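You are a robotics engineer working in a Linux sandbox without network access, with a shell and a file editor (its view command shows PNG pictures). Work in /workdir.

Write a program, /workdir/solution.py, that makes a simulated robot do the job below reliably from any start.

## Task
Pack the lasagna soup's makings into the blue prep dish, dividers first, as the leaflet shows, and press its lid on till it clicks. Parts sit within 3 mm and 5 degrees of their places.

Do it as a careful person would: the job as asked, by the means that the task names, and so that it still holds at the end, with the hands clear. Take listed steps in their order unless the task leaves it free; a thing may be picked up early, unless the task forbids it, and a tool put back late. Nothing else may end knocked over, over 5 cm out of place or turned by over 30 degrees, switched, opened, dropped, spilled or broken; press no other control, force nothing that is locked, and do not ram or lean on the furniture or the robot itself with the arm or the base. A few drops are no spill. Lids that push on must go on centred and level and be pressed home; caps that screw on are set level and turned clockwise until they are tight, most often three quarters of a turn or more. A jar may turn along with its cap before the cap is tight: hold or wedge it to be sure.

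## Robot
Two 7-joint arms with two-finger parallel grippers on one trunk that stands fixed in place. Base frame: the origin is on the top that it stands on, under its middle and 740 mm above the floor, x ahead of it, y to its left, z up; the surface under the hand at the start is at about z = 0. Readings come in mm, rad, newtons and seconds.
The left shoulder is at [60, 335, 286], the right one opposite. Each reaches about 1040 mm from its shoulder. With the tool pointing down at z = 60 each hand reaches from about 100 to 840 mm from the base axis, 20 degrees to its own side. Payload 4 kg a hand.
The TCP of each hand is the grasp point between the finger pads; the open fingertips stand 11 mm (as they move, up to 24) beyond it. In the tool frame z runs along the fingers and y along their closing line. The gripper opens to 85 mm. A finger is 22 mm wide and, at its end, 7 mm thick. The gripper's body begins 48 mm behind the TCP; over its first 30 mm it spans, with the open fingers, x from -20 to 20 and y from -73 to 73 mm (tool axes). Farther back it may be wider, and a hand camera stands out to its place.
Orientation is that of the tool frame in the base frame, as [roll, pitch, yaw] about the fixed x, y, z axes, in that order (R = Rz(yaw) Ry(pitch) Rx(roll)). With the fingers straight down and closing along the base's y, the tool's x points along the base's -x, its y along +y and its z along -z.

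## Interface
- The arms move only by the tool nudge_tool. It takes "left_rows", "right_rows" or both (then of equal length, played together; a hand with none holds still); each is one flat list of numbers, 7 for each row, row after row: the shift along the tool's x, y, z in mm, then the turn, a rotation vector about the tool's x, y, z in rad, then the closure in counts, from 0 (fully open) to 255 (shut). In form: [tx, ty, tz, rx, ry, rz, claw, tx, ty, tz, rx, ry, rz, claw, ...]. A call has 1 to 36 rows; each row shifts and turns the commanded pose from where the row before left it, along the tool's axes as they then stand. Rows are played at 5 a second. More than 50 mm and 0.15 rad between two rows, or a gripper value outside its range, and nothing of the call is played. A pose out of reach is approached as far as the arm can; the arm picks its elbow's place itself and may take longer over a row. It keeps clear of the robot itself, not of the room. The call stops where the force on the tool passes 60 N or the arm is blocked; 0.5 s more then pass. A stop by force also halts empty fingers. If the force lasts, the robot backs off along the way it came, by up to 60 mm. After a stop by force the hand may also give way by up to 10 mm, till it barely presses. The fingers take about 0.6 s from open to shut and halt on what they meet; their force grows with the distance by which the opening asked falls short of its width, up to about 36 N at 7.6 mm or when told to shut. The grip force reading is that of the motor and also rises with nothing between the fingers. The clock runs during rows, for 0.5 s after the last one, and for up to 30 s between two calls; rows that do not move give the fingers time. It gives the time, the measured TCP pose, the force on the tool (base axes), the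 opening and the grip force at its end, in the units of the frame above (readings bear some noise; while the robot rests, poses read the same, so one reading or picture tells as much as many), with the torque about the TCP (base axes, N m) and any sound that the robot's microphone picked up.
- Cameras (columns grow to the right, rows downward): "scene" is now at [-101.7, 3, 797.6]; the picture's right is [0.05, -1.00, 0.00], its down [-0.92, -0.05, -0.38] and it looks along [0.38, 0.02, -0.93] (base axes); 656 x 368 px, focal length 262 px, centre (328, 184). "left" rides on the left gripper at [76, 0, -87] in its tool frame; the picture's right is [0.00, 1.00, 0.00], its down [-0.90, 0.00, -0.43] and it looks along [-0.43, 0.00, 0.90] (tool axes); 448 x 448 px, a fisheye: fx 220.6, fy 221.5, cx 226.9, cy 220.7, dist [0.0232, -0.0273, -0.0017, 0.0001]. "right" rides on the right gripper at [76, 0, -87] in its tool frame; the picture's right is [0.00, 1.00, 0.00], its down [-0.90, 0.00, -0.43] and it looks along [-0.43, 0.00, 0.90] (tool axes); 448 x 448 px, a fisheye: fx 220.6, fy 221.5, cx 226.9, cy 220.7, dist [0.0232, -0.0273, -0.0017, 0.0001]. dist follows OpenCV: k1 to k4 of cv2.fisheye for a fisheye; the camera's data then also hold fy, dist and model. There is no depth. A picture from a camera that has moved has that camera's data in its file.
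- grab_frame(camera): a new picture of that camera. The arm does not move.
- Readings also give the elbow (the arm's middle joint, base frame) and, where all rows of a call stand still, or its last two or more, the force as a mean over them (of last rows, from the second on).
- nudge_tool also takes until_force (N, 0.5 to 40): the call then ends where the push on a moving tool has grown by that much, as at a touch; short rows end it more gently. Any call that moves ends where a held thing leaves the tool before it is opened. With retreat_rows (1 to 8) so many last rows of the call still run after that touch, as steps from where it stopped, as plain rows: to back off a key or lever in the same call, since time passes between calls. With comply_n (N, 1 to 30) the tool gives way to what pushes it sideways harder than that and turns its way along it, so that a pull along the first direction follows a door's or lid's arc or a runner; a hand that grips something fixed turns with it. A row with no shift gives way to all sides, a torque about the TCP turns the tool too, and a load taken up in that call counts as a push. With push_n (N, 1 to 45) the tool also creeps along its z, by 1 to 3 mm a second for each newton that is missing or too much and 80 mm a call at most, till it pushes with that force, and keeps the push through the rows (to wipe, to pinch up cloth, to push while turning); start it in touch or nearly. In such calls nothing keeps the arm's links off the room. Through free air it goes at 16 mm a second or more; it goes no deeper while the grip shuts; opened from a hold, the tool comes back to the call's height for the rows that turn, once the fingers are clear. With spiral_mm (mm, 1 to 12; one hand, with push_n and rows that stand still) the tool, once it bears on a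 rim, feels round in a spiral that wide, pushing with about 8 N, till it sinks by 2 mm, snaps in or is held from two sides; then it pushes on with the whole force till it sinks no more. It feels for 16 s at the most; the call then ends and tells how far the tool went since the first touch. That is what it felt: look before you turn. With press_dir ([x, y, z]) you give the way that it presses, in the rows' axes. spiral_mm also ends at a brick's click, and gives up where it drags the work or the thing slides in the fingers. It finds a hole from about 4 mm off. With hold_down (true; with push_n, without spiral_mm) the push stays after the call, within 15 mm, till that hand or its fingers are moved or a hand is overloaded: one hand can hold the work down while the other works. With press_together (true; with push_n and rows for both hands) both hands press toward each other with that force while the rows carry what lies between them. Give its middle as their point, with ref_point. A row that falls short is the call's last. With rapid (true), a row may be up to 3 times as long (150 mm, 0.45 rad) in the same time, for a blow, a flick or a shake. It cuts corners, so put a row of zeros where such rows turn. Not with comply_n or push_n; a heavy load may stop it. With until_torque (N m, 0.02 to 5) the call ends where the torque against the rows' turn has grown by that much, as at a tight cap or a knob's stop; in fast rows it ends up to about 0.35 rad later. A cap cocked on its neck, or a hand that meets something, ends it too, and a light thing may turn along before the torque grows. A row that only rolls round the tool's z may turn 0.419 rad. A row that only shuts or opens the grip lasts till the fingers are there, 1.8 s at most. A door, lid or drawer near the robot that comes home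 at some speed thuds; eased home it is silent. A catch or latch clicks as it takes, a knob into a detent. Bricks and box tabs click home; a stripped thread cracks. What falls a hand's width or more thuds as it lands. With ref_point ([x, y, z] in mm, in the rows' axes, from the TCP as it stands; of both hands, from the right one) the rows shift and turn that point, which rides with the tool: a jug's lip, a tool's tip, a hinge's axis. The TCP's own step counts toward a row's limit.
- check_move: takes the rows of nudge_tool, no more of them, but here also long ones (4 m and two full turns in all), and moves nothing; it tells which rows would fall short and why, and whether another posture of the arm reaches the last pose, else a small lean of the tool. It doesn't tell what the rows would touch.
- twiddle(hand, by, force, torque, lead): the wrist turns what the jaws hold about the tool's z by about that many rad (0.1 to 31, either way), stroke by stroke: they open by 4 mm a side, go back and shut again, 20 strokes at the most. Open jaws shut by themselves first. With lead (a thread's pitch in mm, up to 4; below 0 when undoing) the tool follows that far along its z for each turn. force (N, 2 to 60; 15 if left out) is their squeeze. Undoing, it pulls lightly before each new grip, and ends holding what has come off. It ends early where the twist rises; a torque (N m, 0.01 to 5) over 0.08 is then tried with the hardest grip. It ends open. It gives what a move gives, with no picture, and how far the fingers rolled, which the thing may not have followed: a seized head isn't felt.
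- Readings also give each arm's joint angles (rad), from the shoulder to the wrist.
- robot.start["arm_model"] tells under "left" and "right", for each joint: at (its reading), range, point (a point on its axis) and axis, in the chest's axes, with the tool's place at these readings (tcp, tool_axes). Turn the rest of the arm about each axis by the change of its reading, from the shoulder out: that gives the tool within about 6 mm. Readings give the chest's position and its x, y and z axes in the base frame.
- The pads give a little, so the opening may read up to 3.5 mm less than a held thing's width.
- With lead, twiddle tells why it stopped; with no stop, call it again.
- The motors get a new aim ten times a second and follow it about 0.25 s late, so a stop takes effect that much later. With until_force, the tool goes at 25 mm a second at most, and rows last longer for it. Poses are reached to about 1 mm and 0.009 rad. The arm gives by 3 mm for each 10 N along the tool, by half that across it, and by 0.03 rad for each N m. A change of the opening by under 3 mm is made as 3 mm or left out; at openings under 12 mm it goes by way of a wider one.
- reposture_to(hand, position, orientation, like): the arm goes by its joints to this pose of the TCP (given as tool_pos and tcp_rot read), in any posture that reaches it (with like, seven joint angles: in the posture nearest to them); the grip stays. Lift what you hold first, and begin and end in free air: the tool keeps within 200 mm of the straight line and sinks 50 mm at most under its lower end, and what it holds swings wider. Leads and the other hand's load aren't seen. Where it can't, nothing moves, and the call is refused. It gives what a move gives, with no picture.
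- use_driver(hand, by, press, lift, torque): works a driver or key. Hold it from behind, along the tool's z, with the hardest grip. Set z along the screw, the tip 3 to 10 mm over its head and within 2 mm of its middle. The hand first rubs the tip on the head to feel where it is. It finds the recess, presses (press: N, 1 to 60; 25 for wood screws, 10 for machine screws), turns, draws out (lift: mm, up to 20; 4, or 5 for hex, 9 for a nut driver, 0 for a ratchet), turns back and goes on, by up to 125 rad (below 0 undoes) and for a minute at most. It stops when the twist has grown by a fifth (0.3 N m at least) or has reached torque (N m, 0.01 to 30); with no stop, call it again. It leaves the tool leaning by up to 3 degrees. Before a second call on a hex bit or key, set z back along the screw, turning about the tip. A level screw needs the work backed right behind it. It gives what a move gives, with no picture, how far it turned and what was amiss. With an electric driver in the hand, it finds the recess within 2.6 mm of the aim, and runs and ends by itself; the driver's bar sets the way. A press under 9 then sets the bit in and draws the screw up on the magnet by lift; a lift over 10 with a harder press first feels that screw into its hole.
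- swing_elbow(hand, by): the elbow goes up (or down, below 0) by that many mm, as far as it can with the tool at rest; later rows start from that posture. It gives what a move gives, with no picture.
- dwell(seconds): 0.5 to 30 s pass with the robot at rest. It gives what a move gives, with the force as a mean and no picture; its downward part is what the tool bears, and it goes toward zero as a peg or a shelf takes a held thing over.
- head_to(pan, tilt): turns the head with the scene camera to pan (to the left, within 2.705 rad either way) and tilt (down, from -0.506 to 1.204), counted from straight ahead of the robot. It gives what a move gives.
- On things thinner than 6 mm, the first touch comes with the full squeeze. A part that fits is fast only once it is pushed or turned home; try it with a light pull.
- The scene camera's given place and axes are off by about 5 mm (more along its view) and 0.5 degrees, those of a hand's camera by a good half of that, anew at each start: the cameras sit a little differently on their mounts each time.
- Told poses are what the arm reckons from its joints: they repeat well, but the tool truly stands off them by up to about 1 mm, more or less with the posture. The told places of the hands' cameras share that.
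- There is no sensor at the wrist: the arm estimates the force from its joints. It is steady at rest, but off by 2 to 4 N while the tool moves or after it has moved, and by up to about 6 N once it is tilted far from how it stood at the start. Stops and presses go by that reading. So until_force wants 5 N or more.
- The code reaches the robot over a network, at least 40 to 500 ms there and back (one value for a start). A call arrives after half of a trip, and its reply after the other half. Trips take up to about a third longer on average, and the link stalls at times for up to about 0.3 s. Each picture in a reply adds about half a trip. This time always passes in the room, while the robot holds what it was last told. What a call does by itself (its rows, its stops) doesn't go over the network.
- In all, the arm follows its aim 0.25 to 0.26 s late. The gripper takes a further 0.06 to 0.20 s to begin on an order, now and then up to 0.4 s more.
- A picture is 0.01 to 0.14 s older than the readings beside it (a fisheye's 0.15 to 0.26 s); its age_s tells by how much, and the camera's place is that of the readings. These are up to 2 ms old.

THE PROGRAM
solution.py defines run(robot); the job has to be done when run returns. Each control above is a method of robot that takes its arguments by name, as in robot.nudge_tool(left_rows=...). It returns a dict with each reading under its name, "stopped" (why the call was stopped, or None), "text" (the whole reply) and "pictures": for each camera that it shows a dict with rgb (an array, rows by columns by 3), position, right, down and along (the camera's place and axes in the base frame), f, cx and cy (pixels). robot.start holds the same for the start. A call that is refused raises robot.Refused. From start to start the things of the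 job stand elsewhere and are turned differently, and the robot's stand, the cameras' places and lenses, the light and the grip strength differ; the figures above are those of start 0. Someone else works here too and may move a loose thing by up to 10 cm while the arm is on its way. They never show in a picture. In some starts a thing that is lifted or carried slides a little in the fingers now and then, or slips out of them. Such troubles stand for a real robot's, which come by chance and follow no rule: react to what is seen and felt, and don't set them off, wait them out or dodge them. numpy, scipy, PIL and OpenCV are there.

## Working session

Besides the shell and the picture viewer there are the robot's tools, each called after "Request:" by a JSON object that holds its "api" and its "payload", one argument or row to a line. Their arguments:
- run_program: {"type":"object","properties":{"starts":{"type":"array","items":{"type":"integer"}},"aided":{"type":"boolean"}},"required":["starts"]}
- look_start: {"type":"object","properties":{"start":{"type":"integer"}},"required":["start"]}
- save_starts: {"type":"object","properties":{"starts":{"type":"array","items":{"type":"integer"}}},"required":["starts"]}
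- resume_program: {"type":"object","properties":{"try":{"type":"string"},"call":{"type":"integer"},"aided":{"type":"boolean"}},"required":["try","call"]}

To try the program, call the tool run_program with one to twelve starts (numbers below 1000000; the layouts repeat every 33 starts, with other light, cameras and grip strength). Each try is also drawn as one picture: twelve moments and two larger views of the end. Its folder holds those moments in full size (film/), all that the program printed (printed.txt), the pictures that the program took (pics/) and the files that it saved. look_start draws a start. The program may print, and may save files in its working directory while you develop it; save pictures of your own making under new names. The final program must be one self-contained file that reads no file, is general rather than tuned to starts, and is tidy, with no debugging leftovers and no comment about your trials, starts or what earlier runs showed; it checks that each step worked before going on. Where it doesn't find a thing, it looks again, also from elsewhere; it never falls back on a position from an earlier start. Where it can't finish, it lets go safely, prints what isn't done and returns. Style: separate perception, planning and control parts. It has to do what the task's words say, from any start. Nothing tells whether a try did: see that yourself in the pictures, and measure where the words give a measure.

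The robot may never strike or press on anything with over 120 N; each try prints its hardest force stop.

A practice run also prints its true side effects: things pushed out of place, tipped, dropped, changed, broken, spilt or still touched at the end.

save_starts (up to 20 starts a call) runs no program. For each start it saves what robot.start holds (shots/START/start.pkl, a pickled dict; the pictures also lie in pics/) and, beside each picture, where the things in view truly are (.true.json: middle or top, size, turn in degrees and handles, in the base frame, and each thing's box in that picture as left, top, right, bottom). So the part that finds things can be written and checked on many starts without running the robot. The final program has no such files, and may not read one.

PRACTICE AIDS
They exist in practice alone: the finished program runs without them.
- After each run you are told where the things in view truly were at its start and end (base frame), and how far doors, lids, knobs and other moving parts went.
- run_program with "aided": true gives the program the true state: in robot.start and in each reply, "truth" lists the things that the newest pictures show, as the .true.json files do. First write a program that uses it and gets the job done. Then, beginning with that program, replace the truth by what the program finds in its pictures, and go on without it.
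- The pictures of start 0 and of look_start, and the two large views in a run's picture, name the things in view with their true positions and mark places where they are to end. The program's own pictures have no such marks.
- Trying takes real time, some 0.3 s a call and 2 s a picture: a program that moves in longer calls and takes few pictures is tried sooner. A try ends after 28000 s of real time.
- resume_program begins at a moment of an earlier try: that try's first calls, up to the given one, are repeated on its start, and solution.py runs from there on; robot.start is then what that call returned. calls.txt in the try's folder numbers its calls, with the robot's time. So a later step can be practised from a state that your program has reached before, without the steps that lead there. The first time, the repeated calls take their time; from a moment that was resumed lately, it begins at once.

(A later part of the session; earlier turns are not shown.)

```bash
cd /workdir && cat src/c_camera.py src/e_arm.py
```

```text
# ======================================================================================================
# Perception: pictures, and fitting outlines to them
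# ======================================================================================================

FISHEYE_FIELD = 1.02


class View:
    """A picture with its camera. `mount` corrects the told pose of the camera, in the camera's axes."""

    def __init__(self, camera, picture, hand=None, blockers=()):
        self.camera, self.hand, self.blockers = camera, hand, list(blockers)
        self.rgb = np.asarray(picture["rgb"], np.float32)
        self.focal = np.array([picture["f"], picture.get("fy", picture["f"])], float)
        self.centre = np.array([picture["cx"], picture["cy"]], float)
        self.dist = np.array(picture["dist"], float) if picture.get("model") == "fisheye" else None
        axes = np.column_stack([picture[k] for k in ("right", "down", "along")])
        self.told = pose_of(picture["position"], rotvec_of(axes))
        self.mount = np.eye(4)

    @property
    def pose(self):
        return self.told @ self.mount

    @property
    def eye(self):
        return self.pose[:3, 3]

    def project(self, points, mount=None):
        local = moved(inverse(self.told @ (self.mount if mount is None else mount)), points)
        if self.dist is None:
            return self.centre + self.focal * local[..., :2] / np.maximum(local[..., 2:], 1.0)
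        off = np.maximum(np.linalg.norm(local[..., :2], axis=-1, keepdims=True), 1e-9)
        angle = np.minimum(np.arctan2(off, local[..., 2:]), 1.5)
        bent = angle * np.polyval([*self.dist[::-1], 1.0], angle ** 2)
        return self.centre + self.focal * local[..., :2] * bent / off

    def sees(self, points, margin=2.0, blockers=()):
        """Which of the points lie in the picture with nothing known in front of them."""
        uv = self.project(points)
        size = np.array(self.rgb.shape[1::-1])
        seen = ((uv > 4) & (uv < size - 5)).all(-1) & ((points - self.eye) @ self.pose[:3, 2] > 5)
        if self.dist is not None:
            seen &= np.linalg.norm((uv - self.centre) / self.focal, axis=-1) < FISHEYE_FIELD
        for body in (*self.blockers, *blockers):
            seen[seen] = ~body.hides(self.eye, points[seen], margin)
        return seen

    def colours(self, uv):
        """The colours at pixel places, of any shape."""
        flat = uv.reshape(-1, 2).astype(np.float32)
        rows = np.pad(flat, ((0, -len(flat) % 512 + 512), (0, 0))).reshape(-1, 512, 2)
        out = cv2.remap(self.rgb, rows, None, cv2.INTER_LINEAR, borderMode=cv2.BORDER_REPLICATE)
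        return out.reshape(-1, 3)[:len(flat)].reshape(*uv.shape[:-1], 3)


def resample(loop, spacing, closed=True):
    """Evenly spaced points along a polyline, and its direction at each."""
    nodes = np.vstack([loop, loop[:1]]) if closed else np.asarray(loop, float)
    steps = np.diff(nodes, axis=0)
    ends = np.concatenate([[0], np.cumsum(np.linalg.norm(steps, axis=1))])
    count = max(int(ends[-1] / spacing), 2)
    s = (np.arange(count) + 0.5) * ends[-1] / count
    k = np.clip(np.searchsorted(ends, s) - 1, 0, len(steps) - 1)
    return nodes[k] + unit(steps[k]) * (s - ends[k])[:, None], unit(steps[k])


def silhouette(points, eye):
    """The outline of a convex body for an eye above it, counter-clockwise."""
    rel = points - eye
    flat = rel[:, :2] / np.maximum(-rel[:, 2:], 1.0)
    return points[ConvexHull(flat).vertices]


@dataclass
class Edges:
    """Points of a model's outline (in its own frame) and where a picture shows them."""
    points: np.ndarray
    found: np.ndarray
    normals: np.ndarray
    weights: np.ndarray


def find_edges(view, pose, points, directions, cue, least, reach):
    """Search across an outline, by `reach` pixels, for where the cue falls by at least `least` on the way out."""
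    uv = view.project(moved(pose, points))
    along = unit(view.project(moved(pose, points + 0.5 * directions)) - uv)
    normals = np.column_stack([-along[:, 1], along[:, 0]])
    step = 0.5
    offsets = np.arange(-reach - 4, reach + 4.01, step)
    grid = uv[:, None, None] + offsets[:, None, None] * normals[:, None, None] \
        + np.array([-1.0, 0.0, 1.0])[:, None] * along[:, None, None]
    profile = view.colours(grid).mean(2)
    fall = -ndimage.gaussian_filter1d(cue(profile), 1.0 / step, axis=1, order=1) * 2.5 / step
    inner = np.abs(offsets) <= reach
    merit = np.minimum(fall, 3 * least + 0.3 * fall) * inner * (1 - 0.35 * (offsets / (reach + 1)) ** 2)
    rows, k = np.arange(len(uv)), np.clip(merit.argmax(1), 8, len(offsets) - 9)
    strength = fall[rows, k]

    contrast = unit(profile[rows, k - 4] - profile[rows, k + 4])
    slope = -ndimage.gaussian_filter1d((profile * contrast[:, None]).sum(-1), 0.7 / step, axis=1, order=1)
    window = k[:, None] + np.arange(-3, 4)
    k = window[rows, slope[rows[:, None], window].argmax(1)]
    before, peak, after = slope[rows, k - 1], slope[rows, k], slope[rows, k + 1]
    fine = np.clip(0.5 * (before - after) / np.minimum(before - 2 * peak + after, -1e-6), -1, 1)
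    weights = np.clip(strength / least - 0.5, 0, 1) * (strength > least)
    return Edges(points, uv + (offsets[k] + fine * step)[:, None] * normals, normals, weights)


@dataclass
class Fit:
    """What fitting gave: the parameters, their standard deviations and, for each sighting, how well it agrees."""
    params: np.ndarray
    spread: np.ndarray
    support: list = field(default_factory=list)
    seen: list = field(default_factory=list)


def fit_outlines(sightings, start, prior, reaches=(8, 5, 3, 2), centre=None):
    """Adjust parameters till the models' outlines lie on the pictures' edges.

    A sighting is (view, thing, place, blockers); place(params) gives the thing's pose and the camera's mount.
    `prior` holds how far each parameter may be expected to lie from `centre` (or from `start`).
    """
    params, prior = np.array(start, float), np.array(prior, float)
    centre = params.copy() if centre is None else np.array(centre, float)
    normal = np.diag(prior ** -2.0)

    def misses(p, found):
        out = []
        for (view, _, place, _), edges in zip(sightings, found):
            pose, mount = place(p)
            out.append(((view.project(moved(pose, edges.points), mount) - edges.found) * edges.normals).sum(1))
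        return out

    for reach in reaches:
        found, seen = [], []
        for view, thing, place, blockers in sightings:
            pose, view.mount = place(params)
            edges, share = thing.edges(view, pose, reach, blockers)
            found.append(edges)
            seen.append(share)
        weights = np.concatenate([e.weights for e in found])
        for scale in (reach, reach / 2, reach / 4, reach / 4):
            miss = np.concatenate(misses(params, found))
            jac = np.column_stack([(np.concatenate(misses(params + d, found)) - miss) / d.sum()
                                   for d in np.diag(prior * 1e-3)])
            w = weights / (1 + (miss / scale) ** 2) ** 2
            normal = jac.T @ (w[:, None] * jac) + np.diag(prior ** -2.0)
            params -= np.linalg.solve(normal, jac.T @ (w * miss) + (params - centre) / prior ** 2)
    support = [float(((np.abs(m) < 1.0) & (e.weights > 0)).sum() / max(len(m), 1))
               for m, e in zip(misses(params, found), found)]
    return Fit(params, np.sqrt(np.diag(np.linalg.inv(normal))), support, seen)


# ======================================================================================================
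# Planning: the arms' kinematics
# ======================================================================================================

HANDS = ("left", "right")
TOOL_DOWN = np.diag([-1.0, 1.0, -1.0, 1.0])
WRIST = 309.5  # from the TCP back to the wrist's middle
OPEN = 85.0
TRUNK = [Rod((0, 0, 0), (5, 0, 130), 52), Rod((-10, 0, 130), (-105, 0, 760), 35), Rod((-115, -40, 805), (-115, 40, 805), 60)]


def other(hand):
    return HANDS[hand == "left"]


def tool_pose(position, yaw=0.0, pitch=0.0, roll=0.0):
    """The tool pointing down and closing across `yaw`, its camera towards -x; it leans to -x by pitch, -y by roll."""
    return pose_of(position, Z * yaw) @ pose_of(rotvec=X * roll) @ pose_of(rotvec=-Y * pitch) @ TOOL_DOWN


def turns(axis, angles):
    """Rotation matrices about one axis, for many angles."""
    cross = np.cross(np.eye(3), axis)
    return np.eye(3) + np.sin(angles)[:, None, None] * cross + (1 - np.cos(angles))[:, None, None] * (cross @ cross)


class Arm:
    """Forward and inverse kinematics of one arm, for many postures at a time."""

    def __init__(self, model, chest):
        self.at, self.limits = np.array(model["at"]), np.array(model["range"])
        self.points = moved(chest, model["point"])
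        self.axes = unit(np.array(model["axis"]) @ chest[:3, :3].T)
        self.tool = chest @ pose_of(model["tcp"], rotvec_of(np.array(model["tool_axes"]).T))
        self.shoulder = self.points[1]
        self.pedestal = Rod(self.points[0] * [1, 1, 0], self.shoulder, 52)

    def forward(self, postures):
        """The tool's poses, and each joint's point and axis."""
        postures = np.atleast_2d(postures)
        turn, shift = np.tile(np.eye(3), (len(postures), 1, 1)), np.zeros((len(postures), 3))
        points, axes = [], []
        for point, axis, angles in zip(self.points, self.axes, (postures - self.at).T):
            points.append(turn @ point + shift)
            axes.append(turn @ axis)
            turn = turn @ turns(axis, angles)
            shift = points[-1] - turn @ point
        tools = np.tile(np.eye(4), (len(postures), 1, 1))
        tools[:, :3, :3], tools[:, :3, 3] = turn @ self.tool[:3, :3], turn @ self.tool[:3, 3] + shift
        return tools, np.stack(points, 1), np.stack(axes, 1)

    def refine(self, postures, targets, rounds=8):
        """Move the postures to the target poses, leaving the upper arm's twist as it is. Tells which arrived."""
        postures = np.array(postures, float)
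        for _ in range(rounds):
            tools, points, axes = self.forward(postures)
            twist = Rotation.from_matrix(targets[:, :3, :3] @ tools[:, :3, :3].transpose(0, 2, 1)).as_rotvec()
            miss = np.hstack([(targets - tools)[:, :3, 3] / 300, twist])
            jac = np.concatenate([np.cross(axes, tools[:, None, :3, 3] - points) / 300, axes], 2)
            jac[:, 2] = 0
            step = (jac @ np.linalg.solve(jac.transpose(0, 2, 1) @ jac + 1e-4 * np.eye(6), miss[..., None]))[..., 0]
            postures += step / np.maximum(np.abs(step).max(1, keepdims=True) / 0.6, 1)
        return postures, np.linalg.norm(miss, axis=1) < 3e-3

    def solve(self, targets, twists):
        """Postures with the elbow up, for target poses and twists of the upper arm. Tells which are usable."""
        postures = np.tile([0.0, 0.6, 0.0, 1.5, 0.0, 1.04, 0.0], (len(targets), 1))
        postures[:, 2] = twists
        _, points, _ = self.forward(postures)
        have, want = points[:, 5] - self.shoulder, targets[:, :3, 3] - WRIST * targets[:, :3, 2] - self.shoulder
        postures[:, 0] = wrap(np.arctan2(want[:, 1], want[:, 0]) - np.arctan2(have[:, 1], have[:, 0])) * self.axes[0, 2]
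        tools, _, axes = self.forward(postures)
        now, then = tools[:, :3, 1], targets[:, :3, 1]
        postures[:, 6] = np.arctan2((np.cross(now, then) * axes[:, 6]).sum(1), (now * then).sum(1))
        postures, arrived = self.refine(postures, targets, 12)
        postures = wrap(postures)
        return postures, arrived & (self.play(postures) > 0)

    def play(self, postures):
        """How far the postures stay from the nearest end of a joint."""
        return np.minimum(postures - self.limits[:, 0], self.limits[:, 1] - postures).min(-1)


def fingertip(gap):
    """How far the fingertips stand beyond the TCP at an opening."""
    return np.sqrt(57.5 ** 2 - (gap / 2 - 5.5) ** 2) - 33


def hand_balls(gap):
    """Balls (x, y, z, radius) in the tool frame that cover the gripper and its camera."""
    side, tip = gap / 2, fingertip(gap)
    half = [(x, side + 4.5, tip - 5, 6) for x in (-5, 5)] \
        + [(x, side + 6.5, tip - back, 7.5) for x in (-4, 4) for back in (16, 29)] \
        + [(0, side + 12, tip - 56, 20), (0, 50, -62, 24), (55, 26, -152, 27)]
    middle = [(0, 0, -72, 38), (0, 0, -115, 46), (80, 0, -100, 26), (52, 0, -120, 22), (-38, 0, -100, 24)]
    return np.vstack([half, np.array(half) * [1, -1, 1, 1], middle])


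def links(joints):
    """The upper arm, the forearm and the wrist as (from, to, radius), given the joints' points."""
    return [(joints[..., a, :], joints[..., b, :], radius) for a, b, radius in ((1, 3, 58), (3, 5, 52), (5, 6, 48))]
```

```bash
cd /workdir && cat src/f_plan.py src/g_control.py
```

```text
# ======================================================================================================
# Planning: grips, postures and routes
# ======================================================================================================

CARRY = 135.0  # the TCP's height between things
PARKED = np.array([0.2, -0.2, 0.0, 0.65, 0.0, 1.3])  # the hand stands high over its own side
TWISTS = np.array([0.0, -0.35, 0.35, -0.8, 0.8, -1.2, 1.2])
PITCHES = (0.0, -0.15, 0.15, -0.3, 0.3, -0.45, 0.45, -0.6, 0.6)


@dataclass(frozen=True)
class Handling:
    """How a shape is taken: always across its y, from above."""
    width: float  # between the pads
    opening: float  # on the way down to it
    squeeze: float  # the opening asked while it is held
    tips: float  # the fingertips' height over its underside
    offsets: tuple = (0.0,)  # where along its x it may be taken
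    lowest_tips: float = 0.0  # in the dish the fingertips must stay this high, for want of room beside it


HANDLING = {
    "long": Handling(4, 30, 0, 26, (0, -25, 50, -50)),
    "short": Handling(4, 30, 0, 28, (-30, 30, -42, 42)),
    "sausage": Handling(28.5, 39, 24, 9.5, lowest_tips=RIM + 1),
    "noodles": Handling(50, 68, 44, 16, (0, -20, 20), lowest_tips=RIM - 4.5),
    "onion": Handling(54.5, 72, 50, 32),
    "spinach": Handling(54.5, 72, 50, 32),
    "lid": Handling(KNOB, 56, 0, LID_TOP + 3)}


@dataclass
class Plan:
    """One way to bring a part into the dish. `grip` is the tool's pose in the part's frame."""
    hand: str
    grip: np.ndarray
    source: np.ndarray  # the part's pose, turned as the grip needs it
    place: np.ndarray  # its pose in the dish, turned likewise
    over_source: np.ndarray  # the arm's postures at carrying height
    over_place: np.ndarray


def grips_for(part):
    """Tool poses in the part's frame, and how awkward each is."""
    handling, grips, costs = HANDLING[part.shape], [], []
    flips = (0.0, np.pi) if part.period == FULL_TURN else (0.0,)
    for offset, pitch, flip in itertools.product(handling.offsets, PITCHES, flips):
        tips = handling.tips + (11 * abs(np.sin(pitch)) if part.shape == "lid" else 0)
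        grips.append(tool_pose((offset, 0, tips), flip, pitch) @ pose_of(-Z * fingertip(handling.width)))
        costs.append(abs(offset) / 60 + 6 * abs(pitch) + (0.4 if pitch else 0))
    return np.array(grips), np.array(costs)


def release_pose(part, goal, grip):
    """Where the tool lets a part go: with the part on its place, or as near over it as the fingers get."""
    handling, tool = HANDLING[part.shape], goal @ grip
    lean = abs(tool[2, 0])
    lowest_tips = DIVIDER_TOP - 4 if part.period == ROUND and lean > 0.1 else handling.lowest_tips
    tips = (tool @ [0, 0, fingertip(handling.width), 1])[2] - 11 * lean
    return shifted(tool, Z * max(lowest_tips - tips, 0))


def ready_pose(part, target, grip):
    """The tool straight over `target`, with the part just clear of the dish's rim."""
    underside = moved(target @ inverse(grip), part.solids[0].points)[:, 2].min()
    return shifted(target, Z * (RIM + 7 - underside))


def load_balls(part, grip):
    """Balls in the tool frame along the edges of a held part."""
    length, width, height = part.size
    xs, ys = (np.linspace(-side / 2, side / 2, int(side // 40) + 2) for side in (length, width))
    points = moved(inverse(grip), box_points(xs, ys, (4, height - 4)))
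    return np.column_stack([points, np.full(len(points), 4.0)])


class Planner:
    """Finds postures and routes that keep clear of the robot, the table and all that is known to stand on it."""

    def __init__(self, arms, kit, posture_of):
        self.arms, self.kit, self.posture_of = arms, kit, posture_of

    def parked(self, hand):
        return np.append(PARKED, np.clip(self.posture_of(hand)[6], -2.6, 2.6))

    def clearance(self, hand, postures, balls, idle=None, ignore=()):
        """For each posture, the room left around the arm and `balls`; `idle` is the other arm's posture."""
        arm = self.arms[hand]
        tools, joints, _ = arm.forward(postures)
        spots = [(a + s * (b - a), r) for a, b, r in links(joints) for s in (0.25, 0.5, 0.75, 1.0)]
        centres = np.concatenate([np.stack([c for c, _ in spots], 1),
                                  balls[:, :3] @ tools[:, :3, :3].transpose(0, 2, 1) + tools[:, None, :3, 3]], 1)
        radii = np.concatenate([[r for _, r in spots], balls[:, 3]])
        room = centres[..., 2] + 4

        idle_tool, idle_joints, _ = self.arms[other(hand)].forward(self.posture_of(other(hand)) if idle is None else idle)
        rods = [Rod(*link) for link in links(idle_joints[0])] + [Rod(idle_joints[0, 6], idle_tool[0, :3, 3], 100)]
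        for rod in (*rods, self.arms[other(hand)].pedestal, *TRUNK):
            room = np.minimum(room, rod.gaps(centres) - 6)
        room[:, 4:] = np.minimum(room[:, 4:], arm.pedestal.gaps(centres[:, 4:]) - 6)

        for thing in self.kit.known(ignore):
            near = np.linalg.norm(centres - thing.pose[:3, 3], axis=-1) < np.linalg.norm(thing.size) + 130
            for body in thing.bodies():
                room[near] = np.minimum(room[near], body.gaps(centres[near]) - (12 if thing is self.kit.leaflet else 0))
        if self.kit.leaflet.pose is not None:  # a wall may stand right behind it
            room[:, 3:] = np.minimum(room[:, 3:], 115 - moved(inverse(self.kit.leaflet.pose), centres[:, 3:])[..., 1])
        return (room - radii).min(1)

    def postures_for(self, hand, poses, balls, ignore=(), heights=None):
        """Postures over each pose (poses by twists) from which the tool can go straight down to it, and their costs."""
        arm, lows = self.arms[hand], np.repeat(poses, len(TWISTS), 0)
        highs = lows.copy()
        highs[:, 2, 3] = np.maximum(CARRY, lows[:, 2, 3]) if heights is None else heights
        high, usable = arm.solve(highs, np.tile(TWISTS, len(poses)))
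        costs = np.full(len(lows), np.inf)
        if usable.any():
            low, arrived = arm.refine(high[usable], lows[usable])
            room, play = np.inf, np.inf
            for postures in (high[usable], (high[usable] + low) / 2, low):
                room = np.minimum(room, self.clearance(hand, postures, balls, self.parked(other(hand)), ignore))
                play = np.minimum(play, np.minimum(arm.play(postures), postures[:, 3] - 0.2))
            cost = 0.6 * np.abs(low[:, 2]) + 8 * np.maximum(0.22 - play, 0) + 0.1 * np.maximum(20 - room, 0)
            costs[usable] = np.where(arrived & (room > -1) & (play > 0.05), cost, np.inf)
        return high.reshape(len(poses), -1, 7), costs.reshape(len(poses), -1)

    def effort(self, hand, postures):
        """The cost of bringing an arm to postures, and the other one out of its way."""
        return 0.15 * (np.abs(postures - self.posture_of(hand)).max(-1)
                       + np.abs(self.parked(other(hand)) - self.posture_of(other(hand))).max())

    def stands(self, poses, costs=0.0, hands=HANDS, balls=None):
        """Yield (hand, index of the pose, posture) to bring a hand to any of the poses, the best first."""
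        options = []
        for hand in hands:
            postures, cost = self.postures_for(hand, poses, hand_balls(OPEN) if balls is None else balls,
                                               heights=np.repeat(poses[:, 2, 3], len(TWISTS)))
            cost = cost + self.effort(hand, postures) + np.reshape(costs, (-1, 1))
            options += [(cost[i, k], hand, i, postures[i, k]) for i, k in enumerate(cost.argmin(1))]
        for cost, *option in sorted(options, key=lambda option: option[0]):
            if np.isfinite(cost):
                yield option

    def plans(self, part):
        """Yield ways to bring a part from where it lies to its place, the best first."""
        handling, (grips, awkward) = HANDLING[part.shape], grips_for(part)
        places = [part.place @ flat_pose(0, 0, 0, a) for a in np.arange(0, 6, part.period or HALF_TURN)]
        sources = [part.pose @ flat_pose(0, 0, 0, a) for a in np.arange(0, 6, part.period or np.pi / 6)]
        picks = np.array([source @ grip for grip in grips for source in sources])
        puts = np.array([release_pose(part, self.kit.dish.pose @ place, grip) for grip in grips for place in places])
        in_dish = [thing for thing in self.kit.things if thing.packed or thing in (self.kit.dish, part)]
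        options = []
        for hand in HANDS:
            first, first_cost = self.postures_for(hand, picks, hand_balls(handling.opening), [part])
            last, last_cost = self.postures_for(hand, puts, hand_balls(handling.width + 4), in_dish)
            first, last = (q.reshape(len(grips), -1, 7) for q in (first, last))
            costs = awkward[:, None, None] + last_cost.reshape(len(grips), 1, -1) \
                + (first_cost.reshape(len(grips), -1) + self.effort(hand, first))[:, :, None] \
                + 0.15 * np.abs(first[:, :, None] - last[:, None]).max(-1)
            for g, s in itertools.product(range(len(grips)), range(len(sources))):
                table = costs[g, s * len(TWISTS):(s + 1) * len(TWISTS)]
                i, k = np.unravel_index(table.argmin(), table.shape)
                options.append((table[i, k], Plan(hand, grips[g], sources[s], places[k // len(TWISTS)],
                                                  first[g, s * len(TWISTS) + i], last[g, k])))
        for cost, plan in sorted(options, key=lambda option: option[0]):
            if np.isfinite(cost):
                yield plan

    def routes(self, hand, goal, balls, ignore=()):
        """Yield lists of postures that lead the arm to `goal` with room to spare, the shortest first."""
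        arm, start = self.arms[hand], self.posture_of(hand)
        needed = min(15.0, self.clearance(hand, np.array([start, goal]), balls, ignore=ignore).min() - 2)
        lifts = [np.array([0, -up, 0, fold, 0, up - fold, 0]) for up, fold in
                 ((0.12, 0), (0.25, 0), (0.3, 0.25), (0.45, 0), (0.5, 0.4), (0.7, 0.3), (0.35, -0.35), (0.6, -0.6))]
        ways = [[], [np.append(start[:6], goal[6])], [np.append(goal[:6], start[6])]]
        for lift in lifts:
            ways += [[(start + goal) / 2 + lift], [start + lift], [goal + lift], [start + lift, goal + lift]]
        ways = [np.array([start, *way, goal]) for way in ways]
        for way in sorted(ways, key=lambda way: np.abs(np.diff(way, axis=0)).max(1).sum() + 0.3 * len(way)):
            path = np.vstack([np.linspace(a, b, int(np.abs(b - a).max() / 0.04) + 2) for a, b in zip(way, way[1:])])
            if arm.play(way[1:]).min() > 0.03 and self.clearance(hand, path, balls, ignore=ignore).min() >= needed:
                yield [stop for a, b in zip(way, way[1:]) for stop in self.legs(arm, a, b)]

    def legs(self, arm, start, end):
        """Split a joint move into legs on which the tool strays little from the straight line."""
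        tcp = arm.forward(np.linspace(start, end, 12))[0][:, :3, 3]
        if segment_gaps(tcp, tcp, tcp[0], tcp[-1]).max() < 130 and tcp[:, 2].min() > min(tcp[0, 2], tcp[-1, 2]) - 30:
            return [end]
        return self.legs(arm, start, (start + end) / 2) + self.legs(arm, (start + end) / 2, end)

# ======================================================================================================
# Control
# ======================================================================================================

TOUCH = 10.0  # newtons


class Setback(Exception):
    """A step did not work out, but another try may."""


class Unfinished(Exception):
    """The job cannot go on."""


class Body:
    """Drives the robot and keeps its latest readings."""

    def __init__(self, robot):
        self.robot, self.readings, self.heard = robot, robot.start, []
        chest = pose_of(robot.start["chest position"], rotvec_of(np.array(robot.start["chest axes"]).T))
        self.arms = {hand: Arm(robot.start["arm_model"][hand], chest) for hand in HANDS}
        self.aim = {hand: self.tool(hand) for hand in HANDS}
        self.opening = {hand: min(self.gap(hand), OPEN) for hand in HANDS}

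    def tool(self, hand):
        turn = Rotation.from_euler("xyz", self.readings[f"{hand}_tcp_rot"]).as_rotvec()
        return pose_of(self.readings[f"{hand}_tool_pos"], turn)

    def posture(self, hand):
        return np.array(self.readings[f"{hand}_joint angles"])

    def gap(self, hand):
        return self.readings[f"{hand}_finger_gap"]

    def picture(self, camera):
        return self.robot.grab_frame(camera=camera)["pictures"][camera]

    def note(self, readings):
        """Keep a call's readings; tells whether the call ran to its end."""
        self.readings = readings
        if readings.get("heard"):
            self.heard.append(str(readings["heard"]))
        return not readings["stopped"] and not any("out of reach" in key for key in readings)

    def turn_head(self, pan, tilt):
        self.note(self.robot.head_to(pan=pan, tilt=tilt))

    def rows(self, hand, target, step):
        """Rows along the straight line from the commanded pose to the target, and one to come to rest."""
        start, claw = self.aim[hand], 255 - 3 * self.opening[hand]
        shift, turn = (target - start)[:3, 3], rotvec_of(inverse(start) @ target)
        count = int(np.clip(np.ceil(max(np.linalg.norm(shift) / step, np.linalg.norm(turn) / 0.1)), 1, 35))
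        rows = [[*(start[:3, :3] @ rotation(turn * k / count)).T @ shift / count, *turn / count, claw]
                for k in range(count)] + [[0, 0, 0, 0, 0, 0, claw]]
        return {f"{hand}_rows": [float(value) for row in rows for value in row]}

    def can_reach(self, hand, target):
        return not any("fall short" in key for key in self.robot.check_move(**self.rows(hand, target, 10)))

    def line(self, hand, target, step=20.0, **options):
        """Move the tool straight to a pose; tells whether it got there."""
        done = self.note(self.robot.nudge_tool(**self.rows(hand, target, step), **options))
        distance, angle = apart(self.tool(hand), target)
        pressed = np.linalg.norm(self.readings[f"{hand}_contact_force"]) > 6
        self.aim[hand] = target if done and (pressed or distance < 1.6 and angle < 0.015) else self.tool(hand)
        return done

    def feel(self, hand, target, force=TOUCH):
        """Move towards a pose till something is touched. The force is only estimated, so a touch has to repeat."""
        last = None
        for _ in range(5):
            if self.line(hand, target, 5.0, until_force=force):
                return True
            if last is not None and apart(self.tool(hand), last)[0] < 2:
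                break
            last = self.tool(hand)
        return False

    def rise(self, hand, height):
        if self.aim[hand][2, 3] < height - 1:
            self.line(hand, at_height(self.aim[hand], height), 14.0)

    def grip(self, hand, opening):
        if opening != self.opening[hand]:
            self.opening[hand] = opening
            self.note(self.robot.nudge_tool(**{f"{hand}_rows": [0, 0, 0, 0, 0, 0, float(255 - 3 * opening)] * 2}))

    def swing(self, hand, posture):
        """Go to a posture by the joints; False where the robot refuses."""
        pose = self.arms[hand].forward(posture)[0][0]
        try:
            done = self.note(self.robot.reposture_to(
                hand=hand, position=pose[:3, 3].tolist(), like=posture.tolist(),
                orientation=Rotation.from_matrix(pose[:3, :3]).as_euler("xyz").tolist()))
        except self.robot.Refused:
            return False
        self.aim[hand] = pose if done else self.tool(hand)
        if not done:
            raise Setback(f"the {hand} arm was stopped on its way")
        return True

    def settle(self):
        self.note(self.robot.dwell(seconds=0.5))
```

```bash
cd /workdir && cat src/h_job.py dev/stub.py dev/rec.py dev/mks.sh dev/tk.py
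```

```text
# ======================================================================================================
# The job
# ======================================================================================================

TRIES = 6
LOOKOUTS = [(330, 230), (330, -230), (150, 400), (150, 60), (200, -400), (520, 400), (520, -400), (560, 0), (720, 100)]
WELL_PLACED = (2.0, np.radians(3.0))


@dataclass
class Load:
    """A part in a hand. `grip` is the tool's pose in the part's frame, `source` where the part was taken."""
    part: Thing
    hand: str
    grip: np.ndarray
    source: np.ndarray


class Job:
    def __init__(self, robot):
        self.kit, self.body = Kit(), Body(robot)
        self.planner = Planner(self.body.arms, self.kit, self.body.posture)
        self.eyes = Eyes(self.body, self.kit, robot.start["pictures"])
        self.load = None

    def do(self):
        self.survey()
        self.insist(self.inspect_dish, self.kit.dish)
        for part in self.kit.parts:
            self.insist(self.pack, part)
        self.insist(self.check_contents, self.kit.dish)
        self.insist(self.close, self.kit.lid)

    def insist(self, step, thing):
        """Repeat a step till it works."""
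        for _ in range(TRIES):
            try:
                return step(thing)
            except Setback as setback:
                print(f"{thing.name}: {setback}")
                self.let_go()
        raise Unfinished(f"too many setbacks with the {thing.name}")

    # ---- Getting about

    def balls(self, hand):
        """Balls that cover a hand and its load, and the things that are then no obstacles."""
        balls = hand_balls(min(self.body.gap(hand), OPEN))
        if self.load is None or self.load.hand != hand:
            return balls, []
        return np.vstack([balls, load_balls(self.load.part, self.load.grip)]), [self.load.part]

    def travel(self, hand, posture):
        """Bring an arm to a posture by the first route that the robot accepts; False where there is none."""
        for refusals in range(4):
            if np.abs(posture - self.body.posture(hand)).max() < 0.01:
                return True
            route = next(itertools.islice(self.planner.routes(hand, posture, *self.balls(hand)), refusals, None), None)
            if route is None:
                break
            if all(self.body.swing(hand, stop) for stop in route):
                return True
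        return False

    def park(self, hand):
        parked = self.planner.parked(hand)
        if np.abs(parked - self.body.posture(hand))[[1, 3, 5]].max() > 0.1:
            self.body.rise(hand, CARRY)
            return self.travel(hand, parked)
        return True

    def bring(self, hand, posture):
        """Bring an arm to a posture, with the other one out of its way."""
        self.park(other(hand))
        return self.travel(hand, posture)

    def hover(self, hand, pose):
        """Bring the tool over a pose, at carrying height."""
        over = at_height(pose, max(CARRY, pose[2, 3]))
        self.body.rise(hand, CARRY)
        distance, angle = apart(over, self.body.aim[hand])
        if distance < 25 and angle < 0.2 and self.body.line(hand, over):
            return
        in_dish = [thing for thing in self.kit.things if thing.packed or thing is self.kit.dish]
        balls, carried = self.balls(hand)
        postures, costs = self.planner.postures_for(hand, pose[None], hand_balls(self.body.gap(hand)), in_dish + carried)
        costs = costs[0] + self.planner.effort(hand, postures[0])
        if not any(self.bring(hand, postures[0, k]) for k in np.argsort(costs)[:3] if np.isfinite(costs[k])):
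            raise Setback("no way there")
        self.body.line(hand, over)

    # ---- Looking

    def survey(self):
        for hand in (*HANDS, HANDS[0]):
            self.park(hand)
        self.body.turn_head(0.0, 1.05)
        self.eyes.search(self.kit.things, [self.eyes.look("scene"), *self.eyes.first_views])
        if self.kit.leaflet.pose is None:
            self.eyes.search([self.kit.leaflet], [self.examine(flat_pose(330, 0), 400)])

    def examine(self, spot, height, turns=np.arange(12) * np.pi / 6, hands=HANDS):
        """A view of a spot from above, by whichever hand gets there most easily."""
        leans = [(turn, lean) for turn in turns for lean in (0.0, -0.3, 0.3, -0.6)]
        poses = np.array([at_height(spot, 0) @ tool_pose((0, 0, 0), *lean) @ pose_of((-45, 0, -height)) for lean in leans])
        costs = [4 * abs(lean) for _, lean in leans]
        for hand, _, posture in itertools.islice(self.planner.stands(poses, costs, hands), 5):
            self.body.rise(hand, CARRY)
            if self.bring(hand, posture):
                self.body.grip(hand, OPEN)
                self.body.settle()
                return self.eyes.look(hand)
        raise Setback("no way to look there")

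    def find(self, thing, last=None):
        """Look for a thing: around where it was, then all over the table."""
        spots = [(flat_pose(*spot), 330) for spot in LOOKOUTS]
        if last is not None:
            spots = [(last, 240)] + sorted(spots, key=lambda spot: apart(spot[0], last)[0])
        for spot, height in spots:
            try:
                view = self.examine(spot, height)
            except Setback:
                continue
            if self.eyes.search([thing], [view]) or self.eyes.search([thing], [view, self.eyes.look("scene")]):
                return
        raise Unfinished(f"the {thing.name} is nowhere to be seen")

    def inspect_dish(self, dish):
        """Measure the dish and learn which way round it stands; gives the view of it."""
        for _ in range(3):
            if dish.pose is None:
                self.find(dish)
            before = dish.pose
            view = self.examine(before, 160, np.arange(4) * np.pi / 2)
            if not self.eyes.follow(dish, view):
                self.find(dish, before)
            elif apart(dish.pose, dish.nearest_alike(before, dish.pose))[0] < 40 and self.eyes.orient(dish, view):
                return view
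        raise Setback("it cannot be made out")

    # ---- Taking and putting

    def fetch(self, part):
        """Take a part and lift it; gives the plan that it was taken by."""
        if part.pose is None:
            self.find(part)
        for _ in range(4):
            plan, before = self.approach(part), part.pose
            view = self.eyes.look(plan.hand)
            if not (self.eyes.follow(part, view) and self.eyes.orient(part, view)):
                self.find(part, before)
                continue
            source = part.nearest_alike(part.pose, plan.source)
            distance, angle = apart(source, plan.source)
            if distance < 20 and angle < 0.2 and self.take(part, plan, source):
                return plan
        raise Setback("it does not stay where it was seen")

    def approach(self, part):
        """Bring a hand over a part, by the best plan that the robot can follow."""
        for plan in itertools.islice(self.planner.plans(part), 14):
            self.body.rise(plan.hand, CARRY)
            if self.bring(plan.hand, plan.over_source):
                self.body.grip(plan.hand, HANDLING[part.shape].width + 5 if part.packed else HANDLING[part.shape].opening)
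                if self.body.can_reach(plan.hand, plan.source @ plan.grip):
                    self.body.settle()
                    return plan
        raise Setback("no hand gets to it")

    def take(self, part, plan, source):
        """Go down to a part, make sure that it is between the fingers, grip and lift it. False if it has moved."""
        body, hand, handling = self.body, plan.hand, HANDLING[part.shape]
        target = source @ plan.grip
        body.line(hand, at_height(target, body.aim[hand][2, 3]))
        arrived = body.feel(hand, target)
        seen = self.eyes.measure(part, self.eyes.look(hand), source) if arrived else None
        if seen is None or apart(seen, source)[0] > 5:
            body.rise(hand, CARRY)
            return False
        part.pose = source = at_height(seen, source[2, 3])
        if apart(source @ plan.grip, body.tool(hand))[0] > 1:
            body.line(hand, source @ plan.grip)
        body.grip(hand, handling.squeeze)
        part.packed = False
        self.load = Load(part, hand, plan.grip, source)
        self.check_grip()
        body.rise(hand, CARRY)
        self.check_grip()
        return True

    def check_grip(self):
        load, handling = self.load, HANDLING[self.load.part.shape]
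        if not max(handling.squeeze + 1.5, handling.width - 5) < self.body.gap(load.hand) < handling.width + 4:
            self.load = None
            self.body.grip(load.hand, min(self.body.gap(load.hand) + 6, OPEN))
            raise Setback("it is not in the fingers")

    def line_up(self, plan):
        """Bring the load just over its place, going by pictures of it and of the dish; gives where to let it go."""
        body, load, dish = self.body, self.load, self.kit.dish
        for _ in range(7):
            body.settle()
            self.check_grip()
            view = self.eyes.look(load.hand)
            grip = self.eyes.measure_grip(load.part, view, load.grip)
            if grip is None:
                raise Setback("it has shifted in the fingers")
            load.grip, before = grip, dish.pose
            if not self.eyes.follow(dish, view, load) and not self.eyes.search([dish], [view, self.eyes.look("scene")]):
                dish.pose = before
                raise Setback("the dish is not to be seen")
            target = release_pose(load.part, dish.pose @ plan.place, grip)
            near = ready_pose(load.part, target, grip)
            distance, angle = apart(near, body.tool(load.hand))
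            if distance < 2.0 and angle < 0.015:
                return target
            if apart(at_height(near, 0), at_height(body.tool(load.hand), 0))[0] > 12 or angle > 0.1:
                self.hover(load.hand, target)
            else:
                body.line(load.hand, at_height(near, body.aim[load.hand][2, 3]))
                if not body.feel(load.hand, near):
                    raise Setback("something is in the way over the dish")
        raise Setback("it does not come to lie over its place")

    def lower(self, plan, beyond):
        """Lower the load to where it is let go, and feel `beyond` that for the dish."""
        body, hand = self.body, self.load.hand
        for _ in range(3):
            target = self.line_up(plan)
            near = at_height(target, body.aim[hand][2, 3])
            body.line(hand, near)
            body.feel(hand, shifted(target, -Z * beyond))
            if body.tool(hand)[2, 3] < target[2, 3] + 3.5:
                return
            print(f"{self.load.part.name}: caught {body.tool(hand)[2, 3] - target[2, 3]:.0f} mm over its place")
            body.rise(hand, CARRY)
        raise Setback("it does not go in")

    def release(self):
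        load, self.load = self.load, None
        load.part.pose = self.body.tool(load.hand) @ inverse(load.grip)
        handling = HANDLING[load.part.shape]
        self.body.grip(load.hand, self.body.gap(load.hand) + (4 if handling.width > 10 else 12))
        self.body.rise(load.hand, CARRY)

    def carry(self, part):
        """Take a part and bring it over the dish."""
        plan = self.fetch(part)
        if not self.travel(plan.hand, plan.over_place):
            self.hover(plan.hand, release_pose(part, self.kit.dish.pose @ plan.place, plan.grip))
        return plan

    def pack(self, part):
        plan = self.carry(part)
        self.lower(plan, 0.0 if HANDLING[part.shape].lowest_tips else 2.0)
        self.release()
        part.pose, part.packed = self.kit.goal(part), True
        self.body.grip(plan.hand, OPEN)
        self.check_place(part, self.eyes.look(plan.hand))

    def misplacement(self, part, view):
        """How far a packed part lies from its place, as a distance and an angle; None if it isn't seen there."""
        if not self.eyes.follow(self.kit.dish, view):
            return None
        seen = self.eyes.measure_in_dish(part, view)
        if seen is None:
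            return None
        goal = self.kit.goal(part)
        part.pose = part.nearest_alike(seen, goal)
        return apart(at_height(part.pose, goal[2, 3]), goal)

    def check_place(self, part, view):
        miss = self.misplacement(part, view)
        print(part.name, "placed", miss)

    def check_contents(self, dish):
        view = self.inspect_dish(dish)
        for part in self.kit.parts:
            self.check_place(part, view)

    def close(self, lid):
        """Set the lid on and press it till it clicks."""
        body, plan = self.body, self.carry(lid)
        self.lower(plan, 0.0)
        body.heard.clear()
        for force in (34.0, 40.0):
            body.line(plan.hand, shifted(body.aim[plan.hand], -Z * 40), 2.0, until_force=force)
            if body.heard:
                break
        print("heard", body.heard, body.readings[f"{plan.hand}_contact_force"])
        self.release()
        lid.pose, lid.packed = self.kit.goal(lid), True
        body.grip(plan.hand, OPEN)
        self.check_place(lid, self.eyes.look(plan.hand))

    def let_go(self):
        """Put back what is held and bring the hands up."""
        body, load = self.body, self.load
        if load is not None:
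            target = load.source @ load.grip
            try:
                self.hover(load.hand, target)
            except Setback:
                target = at_height(body.aim[load.hand], target[2, 3])
            body.feel(load.hand, shifted(target, -Z))
            self.release()
            load.part.pose = load.source
        for hand in HANDS:
            body.rise(hand, CARRY)

    def withdraw(self):
        self.let_go()
        for hand in HANDS:
            self.body.rise(hand, CARRY + 60)


def run(robot):
    job = Job(robot)
    try:
        job.do()
    except (Unfinished, Setback, robot.Refused) as trouble:
        left = [thing.name for thing in (*job.kit.parts, job.kit.lid) if not thing.packed]
        print(f"Not finished: {trouble}. Not in place: {', '.join(left)}.")
    else:
        print("All is packed and the lid is on.")
    job.withdraw()

# ---------------- development stand-in for perception
class Eyes:
    def __init__(s,body,kit,pics): s.body,s.kit=body,kit; s.first_views=[]
    def look(s,camera):
        v=View(camera,s.body.picture(camera)); v.truth=REC.truth; v.index=len(REC.pics)-1; v.tool=s.body.tool(camera) if camera in HANDS else None; return v
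    def ev(s,kind,thing,view,**kw): REC.events.append(dict(kind=kind,name=thing.name,pic=view.index,**kw))
    def near(s,thing,view,guess):
        c=true_poses(view.truth,thing)
        if not c: return None,None
        return min(c,key=lambda p:np.linalg.norm(p[0][:2,3]-guess[:2,3]))
    def search(s,things,views):
        ok=True
        for t in things:
            c=[p for v in views for p in true_poses(v.truth,t)]
            for v in views: s.ev('search',t,v)
            if t.shape=='sausage':
                o=[u for u in s.kit.parts if u.shape=='sausage' and u is not t][0]
                c=[p for p in c if o.pose is None or np.linalg.norm(p[0][:2,3]-o.pose[:2,3])>14]
            if c and c[0][1]['tilt']>10: print('   stub: tipped',c[0][1]); raise Unfinished('tipped')
            if c: s.set(t,at_height(c[0][0],t.rest if c[0][0][2,3]>2 else 0))
            else: ok=False
        return ok
    def set(s,t,p):
        if t is s.kit.dish and t.pose is not None: s.kit.shift_dish(p)
        else: t.pose=p
    def follow(s,thing,view,load=None):
        s.ev('follow',thing,view,guess=thing.pose)
        p,t=s.near(thing,view,thing.pose)
        if p is None: return False
        if t['tilt']>10: print('   stub: tipped',t); raise Unfinished('tipped')
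        if apart(p,thing.pose)[0]>3: print('   MOVED',thing.name,thing.pose[:3,3],p[:3,3],'call',len(REC.calls))
        s.set(thing,p); return True
    def orient(s,thing,view): s.ev('orient',thing,view,guess=thing.pose); return True
    def measure(s,thing,view,guess):
        s.ev('measure',thing,view,guess=guess); p,t=s.near(thing,view,guess)
        if p is not None and apart(p,guess)[0]>3: print('   MOVED at grasp',thing.name,guess[:3,3],p[:3,3],'call',len(REC.calls))
        return None if p is None else thing.nearest_alike(p,guess)
    def measure_in_dish(s,thing,view):
        g=s.kit.goal(thing); s.ev('in_dish',thing,view,guess=g); p,t=s.near(thing,view,g); return p
    def measure_grip(s,part,view,grip):
        s.ev('grip',part,view,grip=grip); g=view.tool@inverse(grip); p,t=s.near(part,view,g)
        if p is None: print('   stub: held thing not in truth'); return grip
        p=part.nearest_alike(p,g); d=(inverse(g)@p)[:3,3]
        if np.linalg.norm(d)>1.8 or t['tilt']>1 or apart(p,g)[1]>.03: print('   SLID',part.name,d,'tilt',t['tilt'],'ang',round(np.degrees(apart(p,g)[1]),1),'call',len(REC.calls)); return inverse(p)@view.tool
        return grip

# ---------------- development recorder
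import pickle,time,traceback
np.set_printoptions(precision=2,suppress=True,linewidth=170)
NAMES={'prep dish':'prep dish','leaflet':'leaflet','long divider':'long divider','short divider':'short divider','first sausage':'browned sausage','second sausage':'browned sausage','noodle bundle':'lasagna noodle bundle','onion tub':'onion tub','spinach tub':'spinach tub','lid':'dish lid'}
class Rec:
    def __init__(s,robot): s._r=robot; s.start=robot.start; s.Refused=robot.Refused; s.calls=[]; s.events=[]; s.truth=robot.start.get('truth',[]); s.pics=[]; s.all={}; s.job=None
    def __getattr__(s,n):
        f=getattr(s._r,n)
        def g(**kw):
            try: r=f(**kw)
            except s.Refused as e: print('   refused',n,str(e)[:100]); s.calls.append((n,kw,{'refused':str(e)})); raise
            if 'truth' in r: s.truth=r['truth']
            s.calls.append((n,kw,{k:v for k,v in r.items() if k not in('pictures','text')}))
            if r.get('heard'): print('   heard',r['heard'],'call',len(s.calls))
            for k in r:
                if 'out of reach' in k or 'fall short' in k: print('  ',k,str(r[k])[:160])
            if n=='grab_frame':
                p=dict(r['pictures'][kw['camera']]); p['png']=cv2.imencode('.png',p.pop('rgb'))[1]
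                J=s.job
                s.pics.append(dict(camera=kw['camera'],pic=p,truth=r.get('truth'),call=len(s.calls),readings={k:v for k,v in J.body.readings.items() if k not in('pictures','text','truth','arm_model')},
                    kit={t.name:(None if t.pose is None else t.pose.copy(),t.packed) for t in J.kit.things},load=None if J.load is None else (J.load.part.name,J.load.hand,J.load.grip.copy())))
            return r
        return g
    def dump(s):
        pickle.dump(dict(start=s.start,calls=s.calls,pics=s.pics,events=s.events),open('rec.pkl','wb'))
def true_poses(truth,thing):
    return [(flat_pose(t['centre'][0],t['centre'][1],t['centre'][2]-thing.size[2]/2,np.radians(t['yaw'])),t) for t in truth or [] if t['name']==NAMES[thing.name]]
_run=run
_init=Job.__init__
def run(robot):
    global REC
    REC=Rec(robot)
    def init(self,r): REC.job=self; _init(self,r)
    Job.__init__=init
    t0=time.process_time()
    try: _run(REC)
    except Exception: traceback.print_exc(); print(traceback.format_exc()[-900:])
    finally:
        print('cpu',round(time.process_time()-t0),'pics',len(REC.pics)); REC.dump()
#!/bin/bash
cd /workdir; cat src/a_geometry.py src/b_things.py src/c_camera.py dev/stub.py src/e_arm.py src/f_plan.py src/g_control.py src/h_job.py dev/rec.py > solution.py
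import numpy as np, cv2, pickle
from scipy.spatial.transform import Rotation as Rot
def proj(p,X):
    X=np.asarray(X,float); d=X-p['position']
    x,y,z=d@p['right'],d@p['down'],d@p['along']
    if p.get('model')=='fisheye':
        r=np.hypot(x,y); th=np.arctan2(r,z); k=p['dist']; t2=th*th
        s=th*(1+t2*(k[0]+t2*(k[1]+t2*(k[2]+t2*k[3]))))/np.maximum(r,1e-9)
        return np.stack([p['cx']+p['f']*x*s,p['cy']+p['fy']*y*s],-1)
    return np.stack([p['cx']+p['f']*x/z,p['cy']+p['f']*y/z],-1)
def ray(p,uv):
    uv=np.asarray(uv,float)
    x=(uv[...,0]-p['cx'])/p['f']; y=(uv[...,1]-p['cy'])/p.get('fy',p['f'])
    if p.get('model')=='fisheye':
        rd=np.hypot(x,y); th=rd.copy(); k=p['dist']
        for _ in range(12):
            t2=th*th; th=rd/(1+t2*(k[0]+t2*(k[1]+t2*(k[2]+t2*k[3]))))
        s=np.sin(th)/np.maximum(rd,1e-9); x,y,z=x*s,y*s,np.cos(th)
    else: z=np.ones_like(x)
    d=x[...,None]*p['right']+y[...,None]*p['down']+z[...,None]*p['along']
    return d/np.linalg.norm(d,axis=-1,keepdims=True)
def rect(p,o,eu,ev,ur,vr,res):
    u=np.arange(ur[0],ur[1]+1e-6,res); v=np.arange(vr[1],vr[0]-1e-6,-res)
    U,V=np.meshgrid(u,v); X=np.asarray(o)+U[...,None]*np.asarray(eu)+V[...,None]*np.asarray(ev)
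    q=proj(p,X).astype(np.float32)
    return cv2.remap(p['rgb'],q[...,0],q[...,1],cv2.INTER_CUBIC)
def save(name,rgb): cv2.imwrite('/workdir/view/'+name+'.png',np.clip(rgb,0,255).astype(np.uint8)[:,:,::-1] if rgb.ndim==3 else np.clip(rgb,0,255).astype(np.uint8))
def grid(ims,n):
    h=max(i.shape[0] for i in ims); w=max(i.shape[1] for i in ims)
    ims=[cv2.copyMakeBorder(i,0,h-i.shape[0],0,w-i.shape[1],0) for i in ims]
    while len(ims)%n: ims.append(np.zeros_like(ims[0]))
    return np.vstack([np.hstack(ims[i:i+n]) for i in range(0,len(ims),n)])
def load(run):
    L=pickle.load(open(f'/workdir/runs/{run}/log.pkl','rb'))
    return L
def pic(r): return list(r['pictures'].values())[0]
def up(im,f): return cv2.resize(im,None,fx=f,fy=f,interpolation=cv2.INTER_CUBIC)
```

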